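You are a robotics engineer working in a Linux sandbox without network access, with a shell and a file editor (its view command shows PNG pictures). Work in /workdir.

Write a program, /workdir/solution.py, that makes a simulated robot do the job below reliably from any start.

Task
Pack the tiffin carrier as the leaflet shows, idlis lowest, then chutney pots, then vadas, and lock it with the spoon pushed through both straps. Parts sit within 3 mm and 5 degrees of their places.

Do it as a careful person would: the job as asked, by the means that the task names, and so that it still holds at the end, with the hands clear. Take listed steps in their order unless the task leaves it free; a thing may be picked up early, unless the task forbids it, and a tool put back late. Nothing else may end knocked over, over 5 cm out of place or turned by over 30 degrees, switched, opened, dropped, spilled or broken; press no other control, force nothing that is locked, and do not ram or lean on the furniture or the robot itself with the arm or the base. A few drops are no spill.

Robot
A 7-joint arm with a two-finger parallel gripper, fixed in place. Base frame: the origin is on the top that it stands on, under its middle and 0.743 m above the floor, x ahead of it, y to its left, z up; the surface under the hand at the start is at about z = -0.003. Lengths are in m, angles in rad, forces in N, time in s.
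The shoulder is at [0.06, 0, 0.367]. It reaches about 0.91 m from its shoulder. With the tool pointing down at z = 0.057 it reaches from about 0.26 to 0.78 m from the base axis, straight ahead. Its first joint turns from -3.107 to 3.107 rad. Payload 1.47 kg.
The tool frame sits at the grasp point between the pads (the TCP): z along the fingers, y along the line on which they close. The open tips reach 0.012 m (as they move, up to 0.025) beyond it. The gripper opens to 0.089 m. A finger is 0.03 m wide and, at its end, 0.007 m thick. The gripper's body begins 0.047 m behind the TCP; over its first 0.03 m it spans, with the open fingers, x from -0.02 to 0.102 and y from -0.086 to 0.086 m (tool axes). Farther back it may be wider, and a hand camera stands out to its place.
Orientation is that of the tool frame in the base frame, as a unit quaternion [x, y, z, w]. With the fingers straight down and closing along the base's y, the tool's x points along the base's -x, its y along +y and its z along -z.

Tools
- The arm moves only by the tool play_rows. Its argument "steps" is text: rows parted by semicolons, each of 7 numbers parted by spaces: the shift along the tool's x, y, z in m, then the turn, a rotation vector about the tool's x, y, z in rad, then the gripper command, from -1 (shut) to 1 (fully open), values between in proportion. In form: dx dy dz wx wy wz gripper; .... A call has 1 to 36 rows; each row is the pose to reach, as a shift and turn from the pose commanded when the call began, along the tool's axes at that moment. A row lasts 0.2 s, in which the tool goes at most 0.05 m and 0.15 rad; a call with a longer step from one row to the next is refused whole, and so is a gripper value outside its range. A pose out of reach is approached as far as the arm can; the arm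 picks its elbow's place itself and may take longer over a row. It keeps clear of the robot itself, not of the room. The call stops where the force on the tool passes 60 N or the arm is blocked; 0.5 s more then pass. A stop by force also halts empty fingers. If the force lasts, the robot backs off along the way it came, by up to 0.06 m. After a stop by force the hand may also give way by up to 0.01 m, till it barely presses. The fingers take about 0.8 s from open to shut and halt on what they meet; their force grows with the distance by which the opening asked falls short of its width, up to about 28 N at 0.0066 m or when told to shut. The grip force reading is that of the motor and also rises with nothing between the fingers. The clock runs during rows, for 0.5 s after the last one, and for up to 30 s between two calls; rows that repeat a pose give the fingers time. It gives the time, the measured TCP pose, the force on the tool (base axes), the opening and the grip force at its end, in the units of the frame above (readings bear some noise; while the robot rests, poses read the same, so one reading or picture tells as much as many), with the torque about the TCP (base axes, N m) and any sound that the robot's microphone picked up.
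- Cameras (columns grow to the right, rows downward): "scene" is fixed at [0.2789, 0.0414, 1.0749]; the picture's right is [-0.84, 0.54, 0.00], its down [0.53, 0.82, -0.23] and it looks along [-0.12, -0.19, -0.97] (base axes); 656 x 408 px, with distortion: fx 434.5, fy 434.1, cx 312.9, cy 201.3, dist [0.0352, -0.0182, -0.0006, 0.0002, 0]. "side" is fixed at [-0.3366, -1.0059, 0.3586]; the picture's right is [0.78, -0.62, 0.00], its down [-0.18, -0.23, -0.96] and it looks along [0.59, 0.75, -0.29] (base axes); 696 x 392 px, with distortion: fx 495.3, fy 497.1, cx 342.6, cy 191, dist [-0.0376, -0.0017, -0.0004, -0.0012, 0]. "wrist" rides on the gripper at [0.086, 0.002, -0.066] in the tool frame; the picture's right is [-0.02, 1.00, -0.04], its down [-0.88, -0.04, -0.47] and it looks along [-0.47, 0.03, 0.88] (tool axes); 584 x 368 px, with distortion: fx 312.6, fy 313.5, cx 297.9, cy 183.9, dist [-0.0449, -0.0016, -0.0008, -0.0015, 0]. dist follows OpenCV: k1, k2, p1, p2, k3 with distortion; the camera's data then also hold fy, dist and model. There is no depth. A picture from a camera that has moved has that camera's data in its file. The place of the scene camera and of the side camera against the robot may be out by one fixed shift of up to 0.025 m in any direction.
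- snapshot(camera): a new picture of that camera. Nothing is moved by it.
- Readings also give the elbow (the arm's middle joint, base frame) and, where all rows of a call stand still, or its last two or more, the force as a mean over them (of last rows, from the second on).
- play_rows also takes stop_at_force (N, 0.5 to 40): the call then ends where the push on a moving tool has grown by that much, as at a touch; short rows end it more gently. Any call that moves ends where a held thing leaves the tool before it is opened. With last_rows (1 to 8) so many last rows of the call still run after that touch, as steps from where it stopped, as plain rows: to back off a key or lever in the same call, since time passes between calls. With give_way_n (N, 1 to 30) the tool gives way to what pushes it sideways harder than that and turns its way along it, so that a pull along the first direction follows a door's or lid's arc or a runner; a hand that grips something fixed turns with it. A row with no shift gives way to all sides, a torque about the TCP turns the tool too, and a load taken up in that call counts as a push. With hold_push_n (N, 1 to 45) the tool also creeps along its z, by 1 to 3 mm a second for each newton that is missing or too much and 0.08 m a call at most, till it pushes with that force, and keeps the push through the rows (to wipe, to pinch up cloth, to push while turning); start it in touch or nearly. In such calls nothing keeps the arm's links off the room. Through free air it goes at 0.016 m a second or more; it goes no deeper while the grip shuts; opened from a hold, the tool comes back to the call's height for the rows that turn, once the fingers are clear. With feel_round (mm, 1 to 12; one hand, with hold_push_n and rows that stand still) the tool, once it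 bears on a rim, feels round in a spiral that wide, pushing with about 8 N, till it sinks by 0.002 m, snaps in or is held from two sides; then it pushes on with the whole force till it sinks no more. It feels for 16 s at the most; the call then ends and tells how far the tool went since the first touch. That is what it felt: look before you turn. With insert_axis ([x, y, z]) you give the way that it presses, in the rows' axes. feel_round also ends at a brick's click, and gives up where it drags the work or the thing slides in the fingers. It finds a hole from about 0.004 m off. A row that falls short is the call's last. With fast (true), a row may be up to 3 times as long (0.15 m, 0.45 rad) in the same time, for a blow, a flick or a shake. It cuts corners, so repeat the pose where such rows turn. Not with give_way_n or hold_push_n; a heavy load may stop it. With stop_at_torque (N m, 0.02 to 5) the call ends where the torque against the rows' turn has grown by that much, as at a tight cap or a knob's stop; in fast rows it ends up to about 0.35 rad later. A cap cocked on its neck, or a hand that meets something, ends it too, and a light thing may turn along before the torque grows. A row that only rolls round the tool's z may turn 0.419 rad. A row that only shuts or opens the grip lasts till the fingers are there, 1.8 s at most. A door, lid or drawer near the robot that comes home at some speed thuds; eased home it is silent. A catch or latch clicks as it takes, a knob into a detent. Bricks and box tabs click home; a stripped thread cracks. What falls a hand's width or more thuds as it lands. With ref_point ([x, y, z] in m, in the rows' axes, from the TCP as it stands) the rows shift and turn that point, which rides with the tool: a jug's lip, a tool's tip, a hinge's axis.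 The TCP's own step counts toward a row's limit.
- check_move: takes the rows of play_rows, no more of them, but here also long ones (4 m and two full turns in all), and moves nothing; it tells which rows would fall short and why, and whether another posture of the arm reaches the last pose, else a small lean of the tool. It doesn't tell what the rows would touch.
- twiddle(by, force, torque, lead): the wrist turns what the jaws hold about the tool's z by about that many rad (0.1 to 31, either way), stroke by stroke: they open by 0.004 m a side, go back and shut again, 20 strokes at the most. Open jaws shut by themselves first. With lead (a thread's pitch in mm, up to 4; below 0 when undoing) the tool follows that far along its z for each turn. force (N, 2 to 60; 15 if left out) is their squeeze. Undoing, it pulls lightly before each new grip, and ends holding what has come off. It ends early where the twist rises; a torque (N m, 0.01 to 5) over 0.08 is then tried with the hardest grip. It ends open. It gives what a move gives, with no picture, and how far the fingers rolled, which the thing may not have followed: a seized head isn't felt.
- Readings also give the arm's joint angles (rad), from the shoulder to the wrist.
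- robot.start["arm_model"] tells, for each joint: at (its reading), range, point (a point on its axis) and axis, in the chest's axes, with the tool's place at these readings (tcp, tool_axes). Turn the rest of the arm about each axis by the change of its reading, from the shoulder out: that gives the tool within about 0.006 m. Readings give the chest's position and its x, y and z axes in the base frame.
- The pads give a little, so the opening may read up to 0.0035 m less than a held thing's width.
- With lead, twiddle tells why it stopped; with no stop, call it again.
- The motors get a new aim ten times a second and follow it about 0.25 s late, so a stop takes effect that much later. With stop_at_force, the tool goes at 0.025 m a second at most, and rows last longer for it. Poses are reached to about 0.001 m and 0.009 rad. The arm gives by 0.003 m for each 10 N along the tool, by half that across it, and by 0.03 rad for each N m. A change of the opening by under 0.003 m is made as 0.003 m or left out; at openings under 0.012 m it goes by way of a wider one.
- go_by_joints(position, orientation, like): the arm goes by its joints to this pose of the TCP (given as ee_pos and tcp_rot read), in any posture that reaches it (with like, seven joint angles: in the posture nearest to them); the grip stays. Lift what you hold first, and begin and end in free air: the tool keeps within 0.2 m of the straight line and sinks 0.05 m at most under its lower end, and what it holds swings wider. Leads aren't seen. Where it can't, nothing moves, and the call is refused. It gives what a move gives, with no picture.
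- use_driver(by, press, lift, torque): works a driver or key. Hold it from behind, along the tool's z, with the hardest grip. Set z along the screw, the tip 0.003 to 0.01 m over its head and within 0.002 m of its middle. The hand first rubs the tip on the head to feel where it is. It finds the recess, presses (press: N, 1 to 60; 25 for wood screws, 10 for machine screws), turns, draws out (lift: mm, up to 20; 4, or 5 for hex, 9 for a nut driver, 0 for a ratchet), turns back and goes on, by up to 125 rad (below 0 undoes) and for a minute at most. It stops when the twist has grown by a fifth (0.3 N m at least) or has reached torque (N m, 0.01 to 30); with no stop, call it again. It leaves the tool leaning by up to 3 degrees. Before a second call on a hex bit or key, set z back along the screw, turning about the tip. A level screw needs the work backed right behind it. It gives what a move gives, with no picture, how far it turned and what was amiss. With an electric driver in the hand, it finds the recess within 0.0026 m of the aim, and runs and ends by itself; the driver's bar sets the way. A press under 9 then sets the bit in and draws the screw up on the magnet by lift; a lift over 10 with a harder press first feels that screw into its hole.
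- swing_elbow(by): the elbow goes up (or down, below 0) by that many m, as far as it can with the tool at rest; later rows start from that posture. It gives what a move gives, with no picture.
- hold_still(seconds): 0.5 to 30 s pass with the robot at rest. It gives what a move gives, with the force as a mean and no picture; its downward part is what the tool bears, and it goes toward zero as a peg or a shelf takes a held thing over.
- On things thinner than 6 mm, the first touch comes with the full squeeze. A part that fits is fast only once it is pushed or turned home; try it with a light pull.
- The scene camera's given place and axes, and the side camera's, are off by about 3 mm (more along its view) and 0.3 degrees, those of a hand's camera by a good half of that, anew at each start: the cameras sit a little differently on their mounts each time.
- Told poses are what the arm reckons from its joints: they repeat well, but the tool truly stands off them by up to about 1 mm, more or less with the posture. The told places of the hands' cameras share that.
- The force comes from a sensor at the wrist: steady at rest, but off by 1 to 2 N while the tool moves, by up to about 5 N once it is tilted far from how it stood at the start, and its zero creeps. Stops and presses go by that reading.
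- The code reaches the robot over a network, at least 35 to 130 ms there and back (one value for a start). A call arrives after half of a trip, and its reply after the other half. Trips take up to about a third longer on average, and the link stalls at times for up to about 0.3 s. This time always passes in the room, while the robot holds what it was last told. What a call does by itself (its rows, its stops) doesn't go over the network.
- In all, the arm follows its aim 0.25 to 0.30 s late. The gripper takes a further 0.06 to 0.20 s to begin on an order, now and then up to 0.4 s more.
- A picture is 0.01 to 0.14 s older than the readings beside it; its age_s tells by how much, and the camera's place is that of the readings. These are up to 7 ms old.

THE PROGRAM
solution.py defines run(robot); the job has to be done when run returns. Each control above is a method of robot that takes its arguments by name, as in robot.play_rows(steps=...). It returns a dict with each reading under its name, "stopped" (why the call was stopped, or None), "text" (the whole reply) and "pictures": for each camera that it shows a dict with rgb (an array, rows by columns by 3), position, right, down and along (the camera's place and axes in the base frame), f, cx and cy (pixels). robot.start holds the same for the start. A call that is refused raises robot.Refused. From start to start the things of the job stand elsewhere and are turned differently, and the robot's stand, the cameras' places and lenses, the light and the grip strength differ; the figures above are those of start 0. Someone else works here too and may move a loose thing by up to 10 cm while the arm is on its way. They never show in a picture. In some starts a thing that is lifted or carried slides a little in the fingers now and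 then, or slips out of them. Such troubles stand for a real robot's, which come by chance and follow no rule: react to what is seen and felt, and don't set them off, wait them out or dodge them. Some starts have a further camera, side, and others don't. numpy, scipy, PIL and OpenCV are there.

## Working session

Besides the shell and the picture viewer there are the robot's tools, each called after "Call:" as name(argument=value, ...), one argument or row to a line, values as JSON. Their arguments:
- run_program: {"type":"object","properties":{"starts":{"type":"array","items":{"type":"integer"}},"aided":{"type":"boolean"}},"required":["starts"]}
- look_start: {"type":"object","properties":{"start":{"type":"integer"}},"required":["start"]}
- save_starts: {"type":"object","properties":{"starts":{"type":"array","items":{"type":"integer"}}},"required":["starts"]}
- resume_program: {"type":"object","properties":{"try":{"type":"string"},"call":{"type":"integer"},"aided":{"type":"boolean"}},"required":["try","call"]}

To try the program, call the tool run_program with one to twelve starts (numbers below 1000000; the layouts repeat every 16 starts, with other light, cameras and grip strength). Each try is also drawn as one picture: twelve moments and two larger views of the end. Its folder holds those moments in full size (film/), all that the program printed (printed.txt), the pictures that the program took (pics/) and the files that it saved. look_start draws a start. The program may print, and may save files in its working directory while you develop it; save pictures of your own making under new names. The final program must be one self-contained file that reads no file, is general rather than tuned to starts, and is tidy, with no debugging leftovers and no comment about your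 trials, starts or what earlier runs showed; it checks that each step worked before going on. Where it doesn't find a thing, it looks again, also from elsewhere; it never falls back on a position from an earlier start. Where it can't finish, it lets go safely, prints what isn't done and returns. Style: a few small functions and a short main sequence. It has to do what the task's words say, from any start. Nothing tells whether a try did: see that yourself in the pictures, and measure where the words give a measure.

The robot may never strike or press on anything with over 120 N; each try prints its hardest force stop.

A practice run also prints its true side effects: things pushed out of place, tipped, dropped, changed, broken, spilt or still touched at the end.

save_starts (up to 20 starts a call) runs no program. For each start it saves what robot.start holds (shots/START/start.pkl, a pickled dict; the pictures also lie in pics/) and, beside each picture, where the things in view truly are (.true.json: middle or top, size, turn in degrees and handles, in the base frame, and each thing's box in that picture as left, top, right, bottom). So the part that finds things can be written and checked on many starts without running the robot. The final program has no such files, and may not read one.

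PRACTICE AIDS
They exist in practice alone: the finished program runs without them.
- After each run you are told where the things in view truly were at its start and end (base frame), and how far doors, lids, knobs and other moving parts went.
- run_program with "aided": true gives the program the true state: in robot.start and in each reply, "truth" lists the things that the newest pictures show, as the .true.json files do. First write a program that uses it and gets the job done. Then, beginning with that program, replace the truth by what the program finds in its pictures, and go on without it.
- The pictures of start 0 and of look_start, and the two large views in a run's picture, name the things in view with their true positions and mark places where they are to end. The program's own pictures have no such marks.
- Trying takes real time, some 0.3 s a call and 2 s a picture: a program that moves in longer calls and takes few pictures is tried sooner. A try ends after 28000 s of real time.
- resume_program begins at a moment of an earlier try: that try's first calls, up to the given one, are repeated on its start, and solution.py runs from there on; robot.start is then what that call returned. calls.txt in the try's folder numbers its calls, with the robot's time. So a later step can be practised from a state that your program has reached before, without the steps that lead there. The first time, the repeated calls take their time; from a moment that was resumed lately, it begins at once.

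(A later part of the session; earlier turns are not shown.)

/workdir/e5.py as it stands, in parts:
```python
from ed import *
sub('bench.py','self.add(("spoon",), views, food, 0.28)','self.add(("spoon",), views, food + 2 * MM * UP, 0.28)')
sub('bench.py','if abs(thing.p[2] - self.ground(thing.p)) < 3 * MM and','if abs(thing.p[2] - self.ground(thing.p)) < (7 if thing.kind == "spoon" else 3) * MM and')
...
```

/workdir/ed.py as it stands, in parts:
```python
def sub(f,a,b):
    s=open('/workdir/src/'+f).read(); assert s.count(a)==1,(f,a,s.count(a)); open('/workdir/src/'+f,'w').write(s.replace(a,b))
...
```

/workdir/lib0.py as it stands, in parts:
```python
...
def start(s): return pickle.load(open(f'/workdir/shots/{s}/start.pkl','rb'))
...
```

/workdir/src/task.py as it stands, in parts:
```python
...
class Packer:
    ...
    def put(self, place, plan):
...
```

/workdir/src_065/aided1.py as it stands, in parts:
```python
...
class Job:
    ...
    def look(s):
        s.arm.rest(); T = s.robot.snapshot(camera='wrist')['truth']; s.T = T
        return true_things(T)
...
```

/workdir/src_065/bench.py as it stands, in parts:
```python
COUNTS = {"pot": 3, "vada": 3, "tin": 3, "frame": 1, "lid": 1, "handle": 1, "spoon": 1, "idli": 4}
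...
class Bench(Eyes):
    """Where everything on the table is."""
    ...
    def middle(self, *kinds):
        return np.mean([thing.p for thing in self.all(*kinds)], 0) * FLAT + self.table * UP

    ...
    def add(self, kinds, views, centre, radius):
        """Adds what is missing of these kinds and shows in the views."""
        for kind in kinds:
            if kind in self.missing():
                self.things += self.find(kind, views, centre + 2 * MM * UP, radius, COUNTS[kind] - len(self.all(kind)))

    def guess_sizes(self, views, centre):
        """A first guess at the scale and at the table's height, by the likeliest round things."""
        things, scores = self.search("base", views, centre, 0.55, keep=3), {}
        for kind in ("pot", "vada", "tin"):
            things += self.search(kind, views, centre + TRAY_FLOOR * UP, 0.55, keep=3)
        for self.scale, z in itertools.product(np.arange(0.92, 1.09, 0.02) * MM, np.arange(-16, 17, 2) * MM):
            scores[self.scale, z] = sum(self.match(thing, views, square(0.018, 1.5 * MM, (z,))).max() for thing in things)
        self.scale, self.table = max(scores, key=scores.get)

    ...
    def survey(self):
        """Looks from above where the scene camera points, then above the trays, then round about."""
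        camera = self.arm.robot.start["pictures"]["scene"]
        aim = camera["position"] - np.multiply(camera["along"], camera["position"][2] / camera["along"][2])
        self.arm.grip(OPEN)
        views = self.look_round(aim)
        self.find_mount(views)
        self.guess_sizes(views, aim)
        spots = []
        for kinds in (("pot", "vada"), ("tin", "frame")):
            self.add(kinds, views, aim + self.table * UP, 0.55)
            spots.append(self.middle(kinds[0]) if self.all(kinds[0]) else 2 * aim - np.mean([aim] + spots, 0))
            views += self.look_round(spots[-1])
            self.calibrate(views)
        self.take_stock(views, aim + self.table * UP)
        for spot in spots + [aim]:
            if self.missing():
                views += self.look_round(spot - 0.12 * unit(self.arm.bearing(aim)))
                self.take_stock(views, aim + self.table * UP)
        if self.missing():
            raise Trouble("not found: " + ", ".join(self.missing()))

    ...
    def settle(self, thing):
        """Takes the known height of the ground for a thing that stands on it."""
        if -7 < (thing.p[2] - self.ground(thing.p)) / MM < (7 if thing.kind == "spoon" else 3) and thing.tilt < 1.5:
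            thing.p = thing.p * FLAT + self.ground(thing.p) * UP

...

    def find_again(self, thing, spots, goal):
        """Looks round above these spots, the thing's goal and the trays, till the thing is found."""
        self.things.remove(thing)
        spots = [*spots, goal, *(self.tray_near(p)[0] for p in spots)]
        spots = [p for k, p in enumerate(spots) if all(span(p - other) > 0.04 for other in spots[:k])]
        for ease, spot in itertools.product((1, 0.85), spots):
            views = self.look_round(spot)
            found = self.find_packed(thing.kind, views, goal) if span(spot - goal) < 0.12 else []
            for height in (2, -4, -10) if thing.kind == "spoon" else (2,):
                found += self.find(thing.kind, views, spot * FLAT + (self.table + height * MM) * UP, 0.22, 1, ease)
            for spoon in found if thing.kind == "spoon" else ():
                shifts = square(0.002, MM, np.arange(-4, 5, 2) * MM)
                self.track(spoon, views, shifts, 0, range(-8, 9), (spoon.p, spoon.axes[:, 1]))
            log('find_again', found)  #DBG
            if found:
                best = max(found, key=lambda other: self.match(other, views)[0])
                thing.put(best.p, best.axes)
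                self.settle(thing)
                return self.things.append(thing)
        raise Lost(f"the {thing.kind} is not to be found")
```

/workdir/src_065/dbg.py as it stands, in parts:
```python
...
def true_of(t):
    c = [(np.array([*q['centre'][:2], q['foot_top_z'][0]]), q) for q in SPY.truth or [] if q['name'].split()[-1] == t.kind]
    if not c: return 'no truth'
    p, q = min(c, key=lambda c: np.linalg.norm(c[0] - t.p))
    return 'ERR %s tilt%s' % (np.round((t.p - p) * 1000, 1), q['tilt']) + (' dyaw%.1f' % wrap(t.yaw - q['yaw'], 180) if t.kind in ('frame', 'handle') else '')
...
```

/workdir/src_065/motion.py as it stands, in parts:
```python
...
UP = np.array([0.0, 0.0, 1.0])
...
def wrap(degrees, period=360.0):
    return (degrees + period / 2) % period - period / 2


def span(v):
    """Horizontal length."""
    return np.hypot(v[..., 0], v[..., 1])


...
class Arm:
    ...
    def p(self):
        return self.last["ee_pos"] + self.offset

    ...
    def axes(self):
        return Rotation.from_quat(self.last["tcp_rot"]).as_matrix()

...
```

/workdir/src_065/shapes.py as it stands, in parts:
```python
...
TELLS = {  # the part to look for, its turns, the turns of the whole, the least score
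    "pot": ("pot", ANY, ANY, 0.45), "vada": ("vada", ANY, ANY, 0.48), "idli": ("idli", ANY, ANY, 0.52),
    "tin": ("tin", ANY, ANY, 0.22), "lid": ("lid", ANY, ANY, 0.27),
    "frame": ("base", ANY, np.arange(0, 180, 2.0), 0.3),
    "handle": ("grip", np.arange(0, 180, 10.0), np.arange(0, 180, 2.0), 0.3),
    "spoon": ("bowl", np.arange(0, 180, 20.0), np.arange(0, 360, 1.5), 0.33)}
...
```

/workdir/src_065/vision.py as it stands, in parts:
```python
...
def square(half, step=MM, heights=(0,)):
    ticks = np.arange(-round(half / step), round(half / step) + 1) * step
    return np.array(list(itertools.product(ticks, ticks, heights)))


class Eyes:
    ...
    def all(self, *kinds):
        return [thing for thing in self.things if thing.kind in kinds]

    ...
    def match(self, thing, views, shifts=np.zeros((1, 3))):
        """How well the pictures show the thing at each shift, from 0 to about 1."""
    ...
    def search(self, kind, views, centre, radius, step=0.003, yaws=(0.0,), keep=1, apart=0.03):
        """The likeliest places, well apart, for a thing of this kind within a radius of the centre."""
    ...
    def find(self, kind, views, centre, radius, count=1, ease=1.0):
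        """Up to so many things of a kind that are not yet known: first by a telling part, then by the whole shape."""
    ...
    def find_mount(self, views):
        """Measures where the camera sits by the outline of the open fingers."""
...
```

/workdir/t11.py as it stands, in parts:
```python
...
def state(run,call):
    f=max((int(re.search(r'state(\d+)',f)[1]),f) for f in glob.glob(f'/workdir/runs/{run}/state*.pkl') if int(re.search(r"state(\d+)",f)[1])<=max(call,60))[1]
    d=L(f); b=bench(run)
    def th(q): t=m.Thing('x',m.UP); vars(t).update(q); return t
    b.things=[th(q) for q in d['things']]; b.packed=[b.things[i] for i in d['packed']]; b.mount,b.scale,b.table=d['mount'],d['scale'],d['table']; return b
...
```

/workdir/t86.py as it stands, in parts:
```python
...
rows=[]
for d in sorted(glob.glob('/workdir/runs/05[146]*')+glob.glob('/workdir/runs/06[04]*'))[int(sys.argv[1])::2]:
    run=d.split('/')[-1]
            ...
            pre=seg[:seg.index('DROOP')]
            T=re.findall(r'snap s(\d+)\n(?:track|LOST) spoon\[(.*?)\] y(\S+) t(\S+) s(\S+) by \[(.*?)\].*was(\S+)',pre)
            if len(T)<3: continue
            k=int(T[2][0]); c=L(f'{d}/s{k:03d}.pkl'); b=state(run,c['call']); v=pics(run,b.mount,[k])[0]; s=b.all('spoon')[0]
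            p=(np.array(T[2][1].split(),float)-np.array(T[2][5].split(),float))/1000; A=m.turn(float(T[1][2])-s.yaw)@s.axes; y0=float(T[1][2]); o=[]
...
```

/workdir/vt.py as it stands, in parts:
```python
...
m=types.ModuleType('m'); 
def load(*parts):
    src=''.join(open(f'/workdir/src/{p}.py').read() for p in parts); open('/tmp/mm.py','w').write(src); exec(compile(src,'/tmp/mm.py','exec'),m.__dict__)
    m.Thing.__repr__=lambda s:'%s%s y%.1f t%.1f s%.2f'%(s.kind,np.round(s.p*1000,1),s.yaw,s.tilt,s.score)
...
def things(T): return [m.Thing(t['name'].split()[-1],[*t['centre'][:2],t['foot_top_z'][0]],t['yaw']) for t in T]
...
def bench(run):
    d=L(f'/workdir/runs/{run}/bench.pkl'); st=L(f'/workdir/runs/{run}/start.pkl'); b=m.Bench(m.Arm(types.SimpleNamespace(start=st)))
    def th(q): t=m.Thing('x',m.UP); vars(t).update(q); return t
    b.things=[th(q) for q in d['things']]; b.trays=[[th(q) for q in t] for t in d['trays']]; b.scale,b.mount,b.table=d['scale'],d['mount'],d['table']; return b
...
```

View /tmp/m.png

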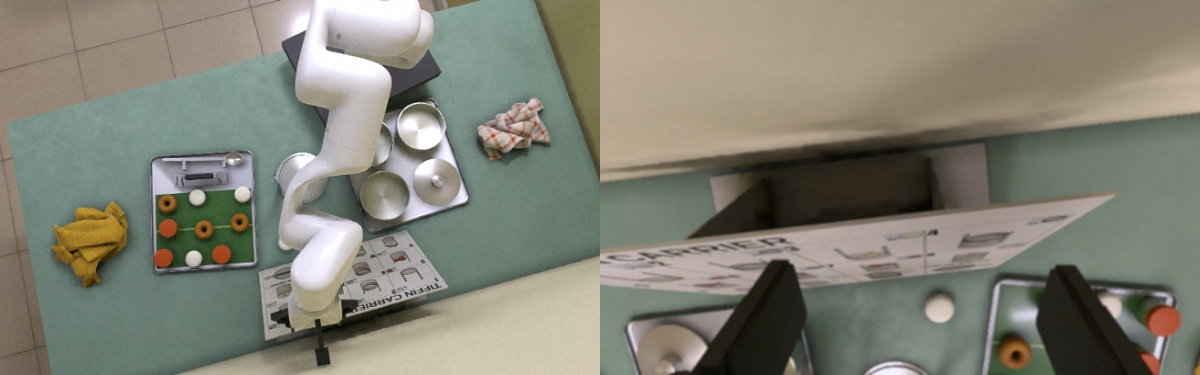

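```bash
cd /workdir; cat > t87.py <<'E'
import glob,pickle,numpy as np
L=lambda f:pickle.load(open(f,'rb')); n=0
for d in sorted(glob.glob('/workdir/runs/0[456]*')):
    try: T=L(d+'/start.pkl').get('truth'); a,b=L(d+'/s005.pkl'),L(d+'/s008.pkl'); L(d+'/bench.pkl')
    except Exception: continue
    if not T or a['call']>40: continue
    P=lambda k:np.array([q['centre'][:2] for q in T if q['name'].endswith(k)])
    if not len(P('pot')) or not len(P('tin')): continue
    n+=1; e=[np.linalg.norm(P(k)-c['ee'][:2],axis=1).min() for k,c in ((('pot','vada'),a),('tin',b))]
    if max(e)>.15: print(d[14:],np.round(e,2),np.round(a['ee'][:2],2),np.round(b['ee'][:2],2))
print(n)
E
python3 t87.py; sed -n '/    def find(/,$p' src/vision.py; grep -n "leaflet" src/shapes.py | cut -c1-200; sed -n 1,30p t11.py | cut -c1-260
```

```text
111
    def find(self, kind, views, centre, radius, count=1, ease=1.0):
        """Up to so many things of a kind that are not yet known: first by a telling part, then by the whole shape."""
        part, coarse, fine, least = TELLS[kind]
        found, (keep, apart) = [], (60, 0.012) if kind == "spoon" else (count + 24, 0.03)
        for guess in self.search(part, views, centre, radius, yaws=coarse, keep=keep, apart=apart):
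            if not any(self.covers(other, guess.p) for other in self.things):
                found += self.search(kind, views, guess.p, 0.004, 0.002, fine)
        for thing in found:
            self.fit([thing], views, (5, 3, 0, 5))
            thing.score = min(thing.score, 1.5 * self.match(Thing(part, thing.p, thing.yaw), views)[0])
        least *= min(ease, 1.12 - len(views) / 75)  # chance matches fade with more views
        return best_apart([thing for thing in found if thing.score > least], count, 0.03)

    def find_mount(self, views):
        """Measures where the camera sits by the outline of the open fingers."""
        shifts = np.array(list(itertools.product(np.arange(-7, 7.1, 0.5) * MM, repeat=3)))
        scores, fingers = 0, Thing("fingers", UP)
        for view in views:
            fingers.p, fingers.axes = view.tcp, view.tool
            scores = scores + self.match(fingers, [view], shifts @ view.tool.T)
        self.mount[:3] -= shifts[np.argsort(scores)[-8:]].mean(0)
        for view in views:
            view.remount(self.mount)

    def find_tray(self, views, centre):
        """The four rims of the tray round a point."""
        trays, steps = [], np.arange(0.04, 0.26, 0.001)[:, None]
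        for yaws in np.arange(90)[:, None] + [0.0, 90, 180, 270]:
            scores = [self.match(Thing("rim", centre, yaw), views, steps * unit(yaw)) for yaw in yaws]
            trays.append([Thing("rim", centre + steps[s.argmax()] * unit(yaw), yaw, s.max())
                          for s, yaw in zip(scores, yaws)])
        return max(trays, key=lambda rims: sum(rim.score for rim in rims))


def best_apart(things, keep, apart):
    kept = []
    for thing in sorted(things, key=lambda t: -t.score):
        if len(kept) < keep and all(span(thing.p - other.p) > apart for other in kept):
            kept.append(thing)
    return kept
79:    "leaflet": shape([line((0, -200, 2), (0, 200, 2), 20)],
from vt import *
def state(run,call):
    f=max((int(re.search(r'state(\d+)',f)[1]),f) for f in glob.glob(f'/workdir/runs/{run}/state*.pkl') if int(re.search(r"state(\d+)",f)[1])<=max(call,60))[1]
    d=L(f); b=bench(run)
    def th(q): t=m.Thing('x',m.UP); vars(t).update(q); return t
    b.things=[th(q) for q in d['things']]; b.packed=[b.things[i] for i in d['packed']]; b.mount,b.scale,b.table=d['mount'],d['scale'],d['table']; return b
def moment(run,k):
    c=L(f'/workdir/runs/{run}/s{k:03d}.pkl'); b=state(run,c['call']); v=view(c,b.mount); shown=[]
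    for kk,t,_ in tracks(run):
        if kk==k:
            near=[o for o in b.all(t.kind) if np.linalg.norm(o.p-t.p)<.015]
            if near: near[0].p,near[0].axes=t.p,t.axes; t=near[0]
            else: b.things.append(t)
            shown.append(t)
    return b,v,shown
if __name__=='__main__':
    ims=[]; crop=os.environ.get('CROP')
    for a in sys.argv[1:]:
        run,ks=a.split(':')
        for k in map(int,ks.split(',')):
            b,v,shown=moment(run,k); shown=shown or b.things
            ims.append(draw(v,shown[-1:] if crop=='l' else shown[:1],b,size=400,pad=25) if crop else draw(v,shown,b,float(os.environ.get('Z',1)),False))
    cv2.imwrite('/tmp/a.png',tile(ims,int(os.environ.get('N',3))))
```

```bash
cd /workdir && grep -n "^def \|^class " -A2 vt.py | grep -A2 "def view\|def bench\|class " | cut -c1-240; sed -n 79,82p src/shapes.py; cat > t88.py <<'E'
from t11 import *
import json
from scipy.spatial.transform import Rotation as R
def png_views(run,b,n):
    d='/workdir/runs/'+run; F=sorted(glob.glob(d+'/pics/*wrist.json'),key=lambda s:int(s.split('/')[-1].split('_')[0])); print([f[-14:-11] for f in F[:n+1]],list(json.load(open(F[0]))))
png_views('066_start320',None,4)
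E
python3 t88.py
```

```text
9:def view(c,mount=np.zeros(6),gains=(1,1,1)):
10-    a=types.SimpleNamespace(p=np.array(c['ee']),axes=Rot.from_quat(c['rot']).as_matrix(),gap=c['gap']); v=m.View(c,a,mount,gains); v.c=c; v.arm=a; return v
11:def things(T): return [m.Thing(t['name'].split()[-1],[*t['centre'][:2],t['foot_top_z'][0]],t['yaw']) for t in T]
--
28:def bench(run):
29-    d=L(f'/workdir/runs/{run}/bench.pkl'); st=L(f'/workdir/runs/{run}/start.pkl'); b=m.Bench(m.Arm(types.SimpleNamespace(start=st)))
30-    def th(q): t=m.Thing('x',m.UP); vars(t).update(q); return t
    "leaflet": shape([line((0, -200, 2), (0, 200, 2), 20)],
                     [(GREEN, line((-12, -215, 0), (-12, 215, 0), 20))] +
                     [(GREEN, line((0, y, 0), (40, y, 0), 10)) for y in (-240, 240)] +
                     [(PRINT, line((z / 2, -215, z), (z / 2, 215, z), 20)) for z in (8, 60, 120)],
['000', '005', '011', '016', '021'] ['position', 'right', 'down', 'along', 'f', 'cx', 'cy', 'fy', 'dist', 'model', 'age_s']
```

```bash
cd /workdir && cat > t88.py <<'E'
from t11 import *
import json
d='/workdir/runs/066_start320/pics/'
st=L('/workdir/shots/320/start.pkl'); c0=st['pictures']['wrist']; ax=lambda c:np.array([c['right'],c['down'],c['along']]).T
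A0=Rot.from_quat(st['tcp_rot']).as_matrix(); Rc=A0.T@ax(c0); pc=A0.T@(np.array(c0['position'])-st['ee_pos'])
b=m.Bench(m.Arm(types.SimpleNamespace(start=st))); V=[]
for k in ('005','011','016'):
    c=json.load(open(d+k+'_wrist.json')); c['rgb']=cv2.imread(d+k+'_wrist.png')[...,::-1].copy(); A=ax(c)@Rc.T
    b.arm.last=dict(st,ee_pos=c['position']-A@pc,tcp_rot=Rot.from_matrix(A).as_quat()); b.arm.rest=lambda *a:0; b.arm.robot.snapshot=lambda camera:{'pictures':{'wrist':c}}; V.append(b.look())
cam=st['pictures']['scene']; aim=cam['position']-np.multiply(cam['along'],cam['position'][2]/cam['along'][2]); print(aim)
b.find_mount(V); b.guess_sizes(V,aim); print(b.scale,b.table)
b.add(('pot','vada','tin','frame'),V,aim+b.table*m.UP,.55)
for t in b.things+b.search('leaflet',V,aim+b.table*m.UP,0.4,0.01,np.arange(0,360,3.)): print(t.kind,np.round(t.p,3),'%.0f %.2f'%(t.yaw,t.score))
cv2.imwrite('/tmp/m.png',np.hstack([cv2.resize(cv2.imread(d+k+'_wrist.png'),(420,265)) for k in ('005','011','016')]))
E
echo
```

```text
(no output)
```

Call:
save_starts(
  starts=[320],
)

```text
shots/320: start.pkl, pics/000_scene.true.json, pics/000_wrist.true.json, pics/000_side.true.json
```

```bash
cd /workdir && python3 t88.py
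```

```text
[ 0.23 -0.24  0.  ]
0.0010600000000000002 -0.002
pot [ 0.3  -0.53  0.  ] 0 0.70
pot [ 0.81 -0.19 -0.  ] 0 0.48
vada [ 0.22 -0.55  0.  ] -0 0.74
vada [ 0.24 -0.45  0.  ] -0 0.74
vada [ 0.1  -0.61 -0.  ] 0 0.56
tin [ 0.36 -0.07  0.  ] 0 0.37
tin [ 0.21 -0.04  0.  ] -0 0.37
tin [0.23 0.11 0.  ] -0 0.32
frame [ 0.21 -0.24 -0.  ] 92 0.36
leaflet [ 0.43 -0.24 -0.  ] -12 0.73
```

```bash
cd /workdir && sed -n '/def covers/,/^$/p' src/vision.py; cat > t89.py <<'E'
from t11 import *
import time
E=[];X=[]
for d in sorted(glob.glob('/workdir/runs/05[0146]*')+glob.glob('/workdir/runs/06[04]*'))[int(sys.argv[1])::2]:
    run=d.split('/')[-1]
    if not os.path.exists(d+'/bench.pkl'): continue
    b=bench(run); b.gains=None; st=b.arm.robot.start; V=[]; lf=b.all('leaflet')[0]; others=[t for t in b.things if t is not lf]; b.things=[]
    for k in range(3):
        c=L(f'{d}/s{k:03d}.pkl'); b.arm.last=dict(st,ee_pos=np.array(c['ee']),tcp_rot=c['rot']); b.arm.rest=lambda *a:0; b.arm.robot.snapshot=lambda camera:{'pictures':{'wrist':c}}; V.append(b.look())
    cam=st['pictures']['scene']; aim=cam['position']-np.multiply(cam['along'],cam['position'][2]/cam['along'][2]); t0=time.process_time()
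    t=b.search('leaflet',V,aim+b.table*m.UP,0.4,0.01,np.arange(0,360,3.))[0]; dt=time.process_time()-t0
    e=(t.p-lf.p)@lf.axes*1000; E.append([*abs(e[:2]),abs(m.wrap(t.yaw-lf.yaw)),-t.score,dt,m.span(lf.p-aim)]); X.append([max((o.p-lf.p)@lf.axes[:,0] for o in others),(aim-lf.p)@lf.axes[:,0]])
    if abs(e).max()>25: print(run,e,t.score)
print(len(E),np.max(E,0),np.max(X,0))
E
(python3 t89.py 0 & python3 t89.py 1; wait)
```

```text
    def covers(self, thing, p):
        """Whether a known thing takes up this place."""
        q = self.local(thing, p)
        if thing.kind in ROUND:
            return span(q) < ROUND[thing.kind][0] + 8 and -8 < q[2] < (4 if thing.kind == "tin" else 12)
        return q[0] > 0 and abs(q[1]) < 300 if thing.kind == "leaflet" else thing.kind == "spoon" and span(q) < 25

050_start113 [179.43 299.3    0.  ] 0.706890243902439
050_start116 [-327.9  -360.71    0.  ] 0.7197619047619047
050_start120 [144.44 324.53   0.  ] 0.6968749999999999
056_start161 [176.29 297.71   0.  ] 0.6667924528301887
060_start151 [-0.55 43.47  0.  ] 0.7913888888888889
35 [327.9  360.71  60.    -0.62   3.81   0.29] [-0.   -0.12]
050_start117 [  0.5  -43.29   0.  ] 0.7273652694610778
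051_start132 [-309.17 -377.73    0.  ] 0.7218072289156626
054_start145 [ -2.04 -34.34   0.  ] 0.7531932773109243
056_start140 [-311.46  397.35    0.  ] 0.7154545454545455
056_start143 [161.77 306.9    0.  ] 0.6977027027027026
060_start150 [ 226.97 -241.89    0.  ] 0.6761654135338346
060_start152 [166.23 335.95   0.  ] 0.737089552238806
064_start247 [-1.11 43.76  0.  ] 0.7432068965517241
36 [311.46 397.35  78.    -0.62   3.8    0.28] [-0.02 -0.14]
```

```bash
cd /workdir && cat > /tmp/e.py <<'E'
from ed import *
sub('bench.py','''            self.add(kinds, views, aim + self.table * UP, 0.55)
''','''            self.add(kinds, views, aim + self.table * UP, 0.55)
            self.drop_strays(self.all(*kinds))
''')
sub('bench.py','''    def guess_sizes(self''','''    def drop_strays(self, things):
        """Forgets matches far from most others: the leaflet's drawings look like things behind it."""
        for thing in things:
            if span(thing.p - np.median([other.p for other in things], 0)) > 0.28:
                self.things.remove(thing)

    def guess_sizes(self''')
E
PYTHONPATH=. python3 /tmp/e.py
cat > t90.py <<'E'
from t11 import *
X=[]
for d in sorted(glob.glob('/workdir/runs/05[0146]*')+glob.glob('/workdir/runs/06[04]*')+glob.glob('/workdir/runs/049*'))[int(sys.argv[1])::2]:
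    run=d.split('/')[-1]
    if not os.path.exists(d+'/bench.pkl'): continue
    b=bench(run); b.gains=None; st=b.arm.robot.start; V=[]; lf=b.all('leaflet')[0]; true=b.things; b.things=[]
    cam=st['pictures']['scene']; aim=cam['position']-np.multiply(cam['along'],cam['position'][2]/cam['along'][2]); x=[]
    for ks,kinds in ((range(3),('pot','vada')),(range(3,6),('tin','frame'))):
        for k in ks:
            c=L(f'{d}/s{k:03d}.pkl'); b.arm.last=dict(st,ee_pos=np.array(c['ee']),tcp_rot=c['rot']); b.arm.rest=lambda *a:0; b.arm.robot.snapshot=lambda camera:{'pictures':{'wrist':c}}; V.append(b.look())
        b.add(kinds,V,aim+b.table*m.UP,.55); A=b.all(*kinds); b.drop_strays(A)
        for t in A:
            ok=any(o.kind==t.kind and m.span(o.p-t.p)<.03 for o in true)
            if not ok or t not in b.things and t.kind!='vada': print(run,t.kind,'true' if ok else 'FALSE','kept' if t in b.things else 'dropped','%.2f x%.2f n%d'%(t.score,(t.p-lf.p)@lf.axes[:,0],len(A)),flush=True)
        x+=[(b.middle(kinds[0])-lf.p)@lf.axes[:,0] if b.all(kinds[0]) else -9,-len(A)]
    X.append(x)
print(len(X),np.max(X,0))
E
(python3 t90.py 0 & python3 t90.py 1; wait)
```

```text
049_start107 pot FALSE dropped 0.46 x0.28 n5
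049_start106 frame true dropped 0.42 x-0.16 n4
050_start108 frame true dropped 0.39 x-0.15 n4
050_start117 frame true dropped 0.44 x-0.20 n4
051_start108 frame true dropped 0.40 x-0.15 n4
051_start122 frame true dropped 0.45 x-0.16 n4
051_start124 frame true dropped 0.45 x-0.15 n4
051_start127 pot FALSE kept 0.46 x-0.12 n5
051_start126 frame true dropped 0.46 x-0.24 n4
051_start129 pot FALSE kept 0.51 x-0.20 n5
056_start139 pot FALSE kept 0.49 x-0.14 n5
056_start138 frame true dropped 0.38 x-0.17 n4
056_start140 frame true dropped 0.44 x-0.15 n4
056_start142 frame true dropped 0.47 x-0.24 n4
060_start154 frame true dropped 0.44 x-0.17 n4
064_start248 pot FALSE kept 0.50 x-0.18 n4
064_start250 frame true dropped 0.41 x-0.16 n4
39 [-0.08 -4.   -0.14 -4.  ]
40 [-0.07 -4.   -0.14 -4.  ]
```

```bash
cd /workdir && cat > /tmp/e.py <<'E'
from ed import *
sub('bench.py','self.drop_strays(self.all(*kinds))','self.drop_strays(self.all("pot", "vada"))')
E
PYTHONPATH=. python3 /tmp/e.py; ./cs 066_start245 130 760 | sed 's/\(ph\)\{4,\}/(ph)*/g'
```

```text
p3h4p2h8ph4pgcp2h@157 p4hp4gcph@171 p2gcp3h(ph)*2phphp6gcph@211 p2gcph@218 p2h@222 p3h4p2h4p2h8ph8pgcp2h@261 h16p2gcp3hp4gch@293 gch@297 gch@301 pgcph@307 p2h@311 p3hp4gch@323 gch@327 gch@331 pgcp2h@338 p2h@342 p3h4p2h8p3gcp2h@368 h4p4hp4gcph@386 p2gcph@393 p2h@397 p3hp4gch@409 gch@413 gch@417 pgcph@423 p2h@427 p3hp4gch@439 gch@443 gch@447 pgcph@453 p2h@457 p3hp4gch@469 gch@473 gch@477 pgcph@483 p2h@487 p3hp4gch@499 gch@503 gch@507 pgcph@513 p2h@517 p3h4p2h8ph4pgcp2h@546 h4p4hp4gcph@564 p2gcph@571 p2h@575 p3hp4gch@587 gch@591 gch@595 pgcph@601 p2h@605 p3hp4gch@617 gch@621 gch@625 pgcph@631 p2h@635 p3hp4gch@647 gch@651 gch@655 pgcph@661 p2h@665 p3hp4gch@677 gch@681 gch@685 pgcph@691 p2h@695 p3h4p2h8ph4pgcp2h@724 p4hp4gcph@738
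```

```bash
cd /workdir && cat > snaps <<'E'
#!/usr/bin/env python3
# snaps RUN_startN call...: montage of the pictures of these snapshot calls (clean builds) -> /tmp/m.png
import sys,glob,cv2,numpy as np,json
d='/workdir/runs/'+sys.argv[1]; C=[int(l.split()[0]) for l in open(d+'/calls.txt') if 'snapshot' in l]
F=sorted(glob.glob(d+'/pics/*wrist.png'),key=lambda s:int(s.split('/')[-1].split('_')[0]))[1:]; T=[]
for c in map(int,sys.argv[2:]):
    f=F[C.index(c)]; im=cv2.resize(cv2.imread(f),(380,240)); cv2.putText(im,str(c),(5,20),0,.6,(0,255,255),2); T.append(im); print(c,np.round(json.load(open(f[:-3]+'json'))['position'],3))
T+=[T[0]*0]*(-len(T)%3)
cv2.imwrite('/tmp/m.png',np.vstack([np.hstack(T[i:i+3]) for i in range(0,len(T),3)]))
E
chmod +x snaps; ./snaps 066_start245 222 311 397 457 575 665; grep "GAUGE\|^scale" runs/064_start245/log.txt | cut -c1-120; grep -h GAUGE runs/06[04]*/log.txt | awk '{printf "%s ",$2}'; ./cs 066_start245 40 90
```

```text
222 [ 0.388 -0.235  0.101]
311 [ 0.385 -0.238  0.101]
397 [ 0.386 -0.239  0.101]
457 [ 0.36  -0.264  0.101]
575 [ 0.367 -0.225  0.125]
665 [ 0.319 -0.256  0.126]
scale 1.0654600528415081 [1.0685714285714287] table -0.0032364811784001586 mount [-0.6787  0.2043  0.5492 -1.3682 -2.063
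GAUGE 1.0 ERR [ 0.1  0.4 -0.2] tilt0 dyaw0.2
-0.4 1.1 0.3 -0.6 -0.1 0.1 5.8 1.1 1.5 0.2 inf -0.6 0.6 -0.2 0.0 0.2 1.0 -0.1 1.0 -0.2 -0.0 0.3 0.6 0.2 0.9 pgcp3hphphphphphphp5gcph@66 p2gcph@73 p2h@77 p5gcph@87
```

```bash
cd /workdir && grep "^PLAN idli" runs/064_start245/log.txt | sed 's/  */ /g' | cut -c1-130; grep "^scale" runs/064_start245/log.txt | cut -c125-; python3 - <<'E'
import pickle,numpy as np
for k in range(13,45):
    c=pickle.load(open(f'/workdir/runs/064_start245/s{k:03d}.pkl','rb'))
    if c['position'][2]<.14 and c['position'][1]<-.1: print(k,np.round(c['position'],3))
E
```

```text
PLAN idli[ 415.7 -323. 0.8] y-0.0 t0.0 s0.74 c19.6 [0.005 0. 0.0044 0. 0.0447] [125. 0.014 0.006]
PLAN idli[ 301.1 -170.1 0.8] y0.0 t0.0 s0.82 c16.1 [ 0.0015 0. 0.0045 -14. 0.0447] [145. 0.014 0. ]
PLAN idli[390.3 18.5 -3.2] y0.0 t0.0 s0.82 c19.8 [-0.0069 0. 0.0064 20. 0.0447] [280. 0.014 0.018]
PLAN idli[ 243. -175.6 0.8] y0.0 t0.0 s0.77 c24.8 [ 0.0106 0. 0.0054 -6. 0.0447] [55. 0.014 0.018]
.5984] [[np.float64(0.59), np.float64(0.58), np.float64(0.49), np.float64(0.49)], [np.float64(0.5), np.float64(0.38), np.float64(0.4), np.float64(0.4)]]
15 [ 0.462 -0.395  0.126]
21 [ 0.388 -0.234  0.101]
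36 [ 0.19  -0.247  0.117]
```

Call:
save_starts(
  starts=[245],
)

```text
shots/245: start.pkl, pics/000_scene.true.json, pics/000_wrist.true.json, pics/000_side.true.json
```

View /tmp/m.png

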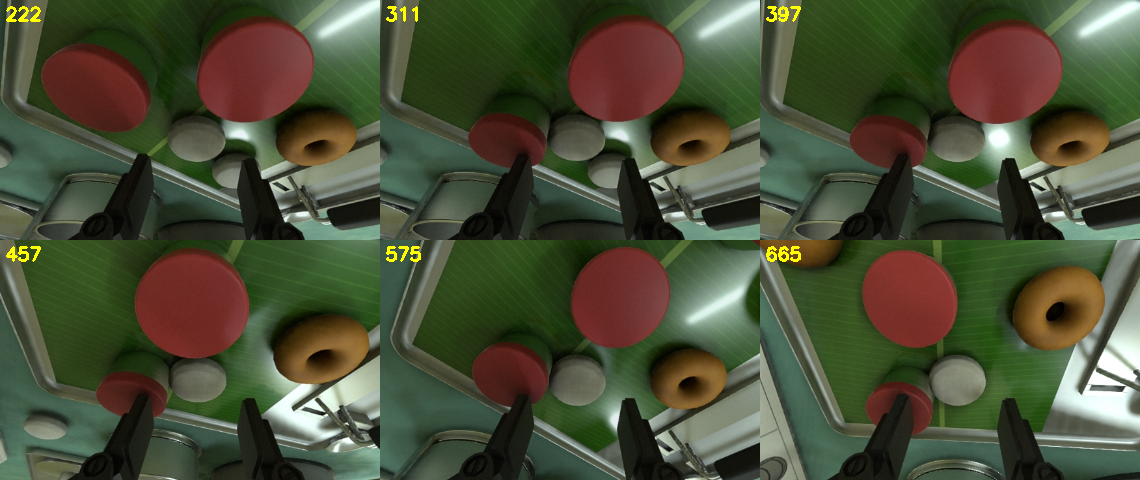

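```bash
cd /workdir && cat > /tmp/e.py <<'E'
from ed import *
sub('bench.py','''                return self.things.append(thing)
''','''                self.things.append(thing)
                return self.check_neighbours(thing, views)
''')
sub('bench.py','''    def find_again(self''','''    def check_neighbours(self, thing, views):
        """Follows the loose things round a thing, which may have been moved as well."""
        for other in self.all(*COUNTS):
            near = other is not thing and other not in self.packed and span(other.p - thing.p) < 0.2
            if near and self.match(other, views, square(0.002)).max() < TELLS[other.kind][3]:
                self.things.remove(other)
                for found in self.find(other.kind, views, other.p, 0.12):
                    other.put(found.p, found.axes)
                    self.settle(other)
                self.things.append(other)
                log('neighbour', other, true_of(other))  #DBG

    def find_again(self''')
E
PYTHONPATH=. python3 /tmp/e.py
cat > t91.py <<'E'
from t11 import *
import json,time
def look(b,st,c,p,q):
    b.arm.last=dict(st,ee_pos=np.array(p),tcp_rot=q); b.arm.rest=lambda *a:0; b.arm.robot.snapshot=lambda camera:{'pictures':{'wrist':c}}; return b.look()
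def test(name,b,t,V,T=None):
    P={o:o.p for o in b.things}; b.check_neighbours(t,V)
    for o in b.things:
        if m.span(o.p-P[o])>.003 or abs(o.p-P[o])[2]>.002: print(name,o.kind,np.round(P[o]*1000),np.round(o.p*1000),T and 'err %.0f'%(1000*min([np.linalg.norm(q['centre'][:2]-o.p[:2]) for q in T if q['name'].endswith(o.kind)]+[9])))
d='/workdir/runs/066_start245'; C=[int(l.split()[0]) for l in open(d+'/calls.txt') if 'snapshot' in l]; F=sorted(glob.glob(d+'/pics/*wrist.png'),key=lambda s:int(s.split('/')[-1].split('_')[0]))[1:]
st=L('/workdir/shots/245/start.pkl'); c0=st['pictures']['wrist']; ax=lambda c:np.array([c['right'],c['down'],c['along']]).T
A0=Rot.from_quat(st['tcp_rot']).as_matrix(); Rc=A0.T@ax(c0); pc=A0.T@(np.array(c0['position'])-st['ee_pos']); b=state('064_start245',260); b.gains=None; V=[]
for k in (323,327,331):
    f=F[C.index(k)]; c=json.load(open(f[:-3]+'json')); c['rgb']=cv2.imread(f)[...,::-1].copy(); A=ax(c)@Rc.T; V.append(look(b,st,c,c['position']-A@pc,Rot.from_matrix(A).as_quat()))
test('245',b,min(b.all('idli'),key=lambda t:m.span(t.p-[.3,-.17,0])),V); n=0
for d in sorted(glob.glob('/workdir/runs/05[0146]*')+glob.glob('/workdir/runs/06[04]*')):
    run=d.split('/')[-1]
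    if '195' in run or not os.path.exists(d+'/bench.pkl'): continue
    for l in open(d+'/log.txt'):
        if ' snap ' in l: k=int(l.split()[-1][1:])
        g=re.match(r'find_again \[(\w+)\[(.*?)\]',l)
        if l.startswith('PLAN'): p0=np.array(re.search(r'\[(.*?)\]',l)[1].split(),float)/1000
        if g:
            cs=[L(f'{d}/s{j:03d}.pkl') for j in (k-2,k-1,k)]; b=state(run,cs[0]['call']); b.gains=None; st=b.arm.robot.start; V=[look(b,st,c,c['ee'],c['rot']) for c in cs]
            t=min(b.all(g[1]),key=lambda t:m.span(t.p-p0)); t.p=np.array(g[2].split(),float)/1000; test(run,b,t,V,sum([c['truth'] or [] for c in cs],[])); n+=1
print(n)
E
python3 t91.py
```

```text
245 pot [ 373. -161.    1.] [ 334. -145.    1.] None
050_start116 spoon [ 242. -582.   -5.] [ 241. -579.   -5.] err 9000
050_start117 lid [329. 223.  -0.] [342. 225.  -0.] err 2
051_start123 spoon [ 153. -295.    1.] [ 152. -298.    1.] err 9000
051_start130 idli [ 532. -501.    4.] [ 527. -503.    4.] err 1
051_start130 vada [ 409. -594.    4.] [ 401. -595.    4.] err 1
051_start130 vada [ 500. -554.    4.] [ 492. -556.    4.] err 1
051_start130 idli [ 523. -436.    4.] [ 517. -438.    4.] err 1
051_start130 idli [ 532. -501.    4.] [ 524. -503.    4.] err 1
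54
```

```bash
cd /workdir && ./mkfinal && python3 lint.py solution.py && wc solution.py && diff final_065.py solution.py
```

```text
undefined set()
once ['run']
attrs never read set()
long fit 29
lines 1588 wide []
 1588 10280 82226 solution.py
819a820,825
>     def drop_strays(self, things):
>         """Forgets matches far from most others: the leaflet's drawings look like things behind it."""
>         for thing in things:
>             if span(thing.p - np.median([other.p for other in things], 0)) > 0.28:
>                 self.things.remove(thing)
> 
845a852
>             self.drop_strays(self.all("pot", "vada"))
948a956,966
>     def check_neighbours(self, thing, views):
>         """Follows the loose things round a thing, which may have been moved as well."""
>         for other in self.all(*COUNTS):
>             near = other is not thing and other not in self.packed and span(other.p - thing.p) < 0.2
>             if near and self.match(other, views, square(0.002)).max() < TELLS[other.kind][3]:
>                 self.things.remove(other)
>                 for found in self.find(other.kind, views, other.p, 0.12):
>                     other.put(found.p, found.axes)
>                     self.settle(other)
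>                 self.things.append(other)
> 
966c984,985
<                 return self.things.append(thing)
---
>                 self.things.append(thing)
>                 return self.check_neighbours(thing, views)
```

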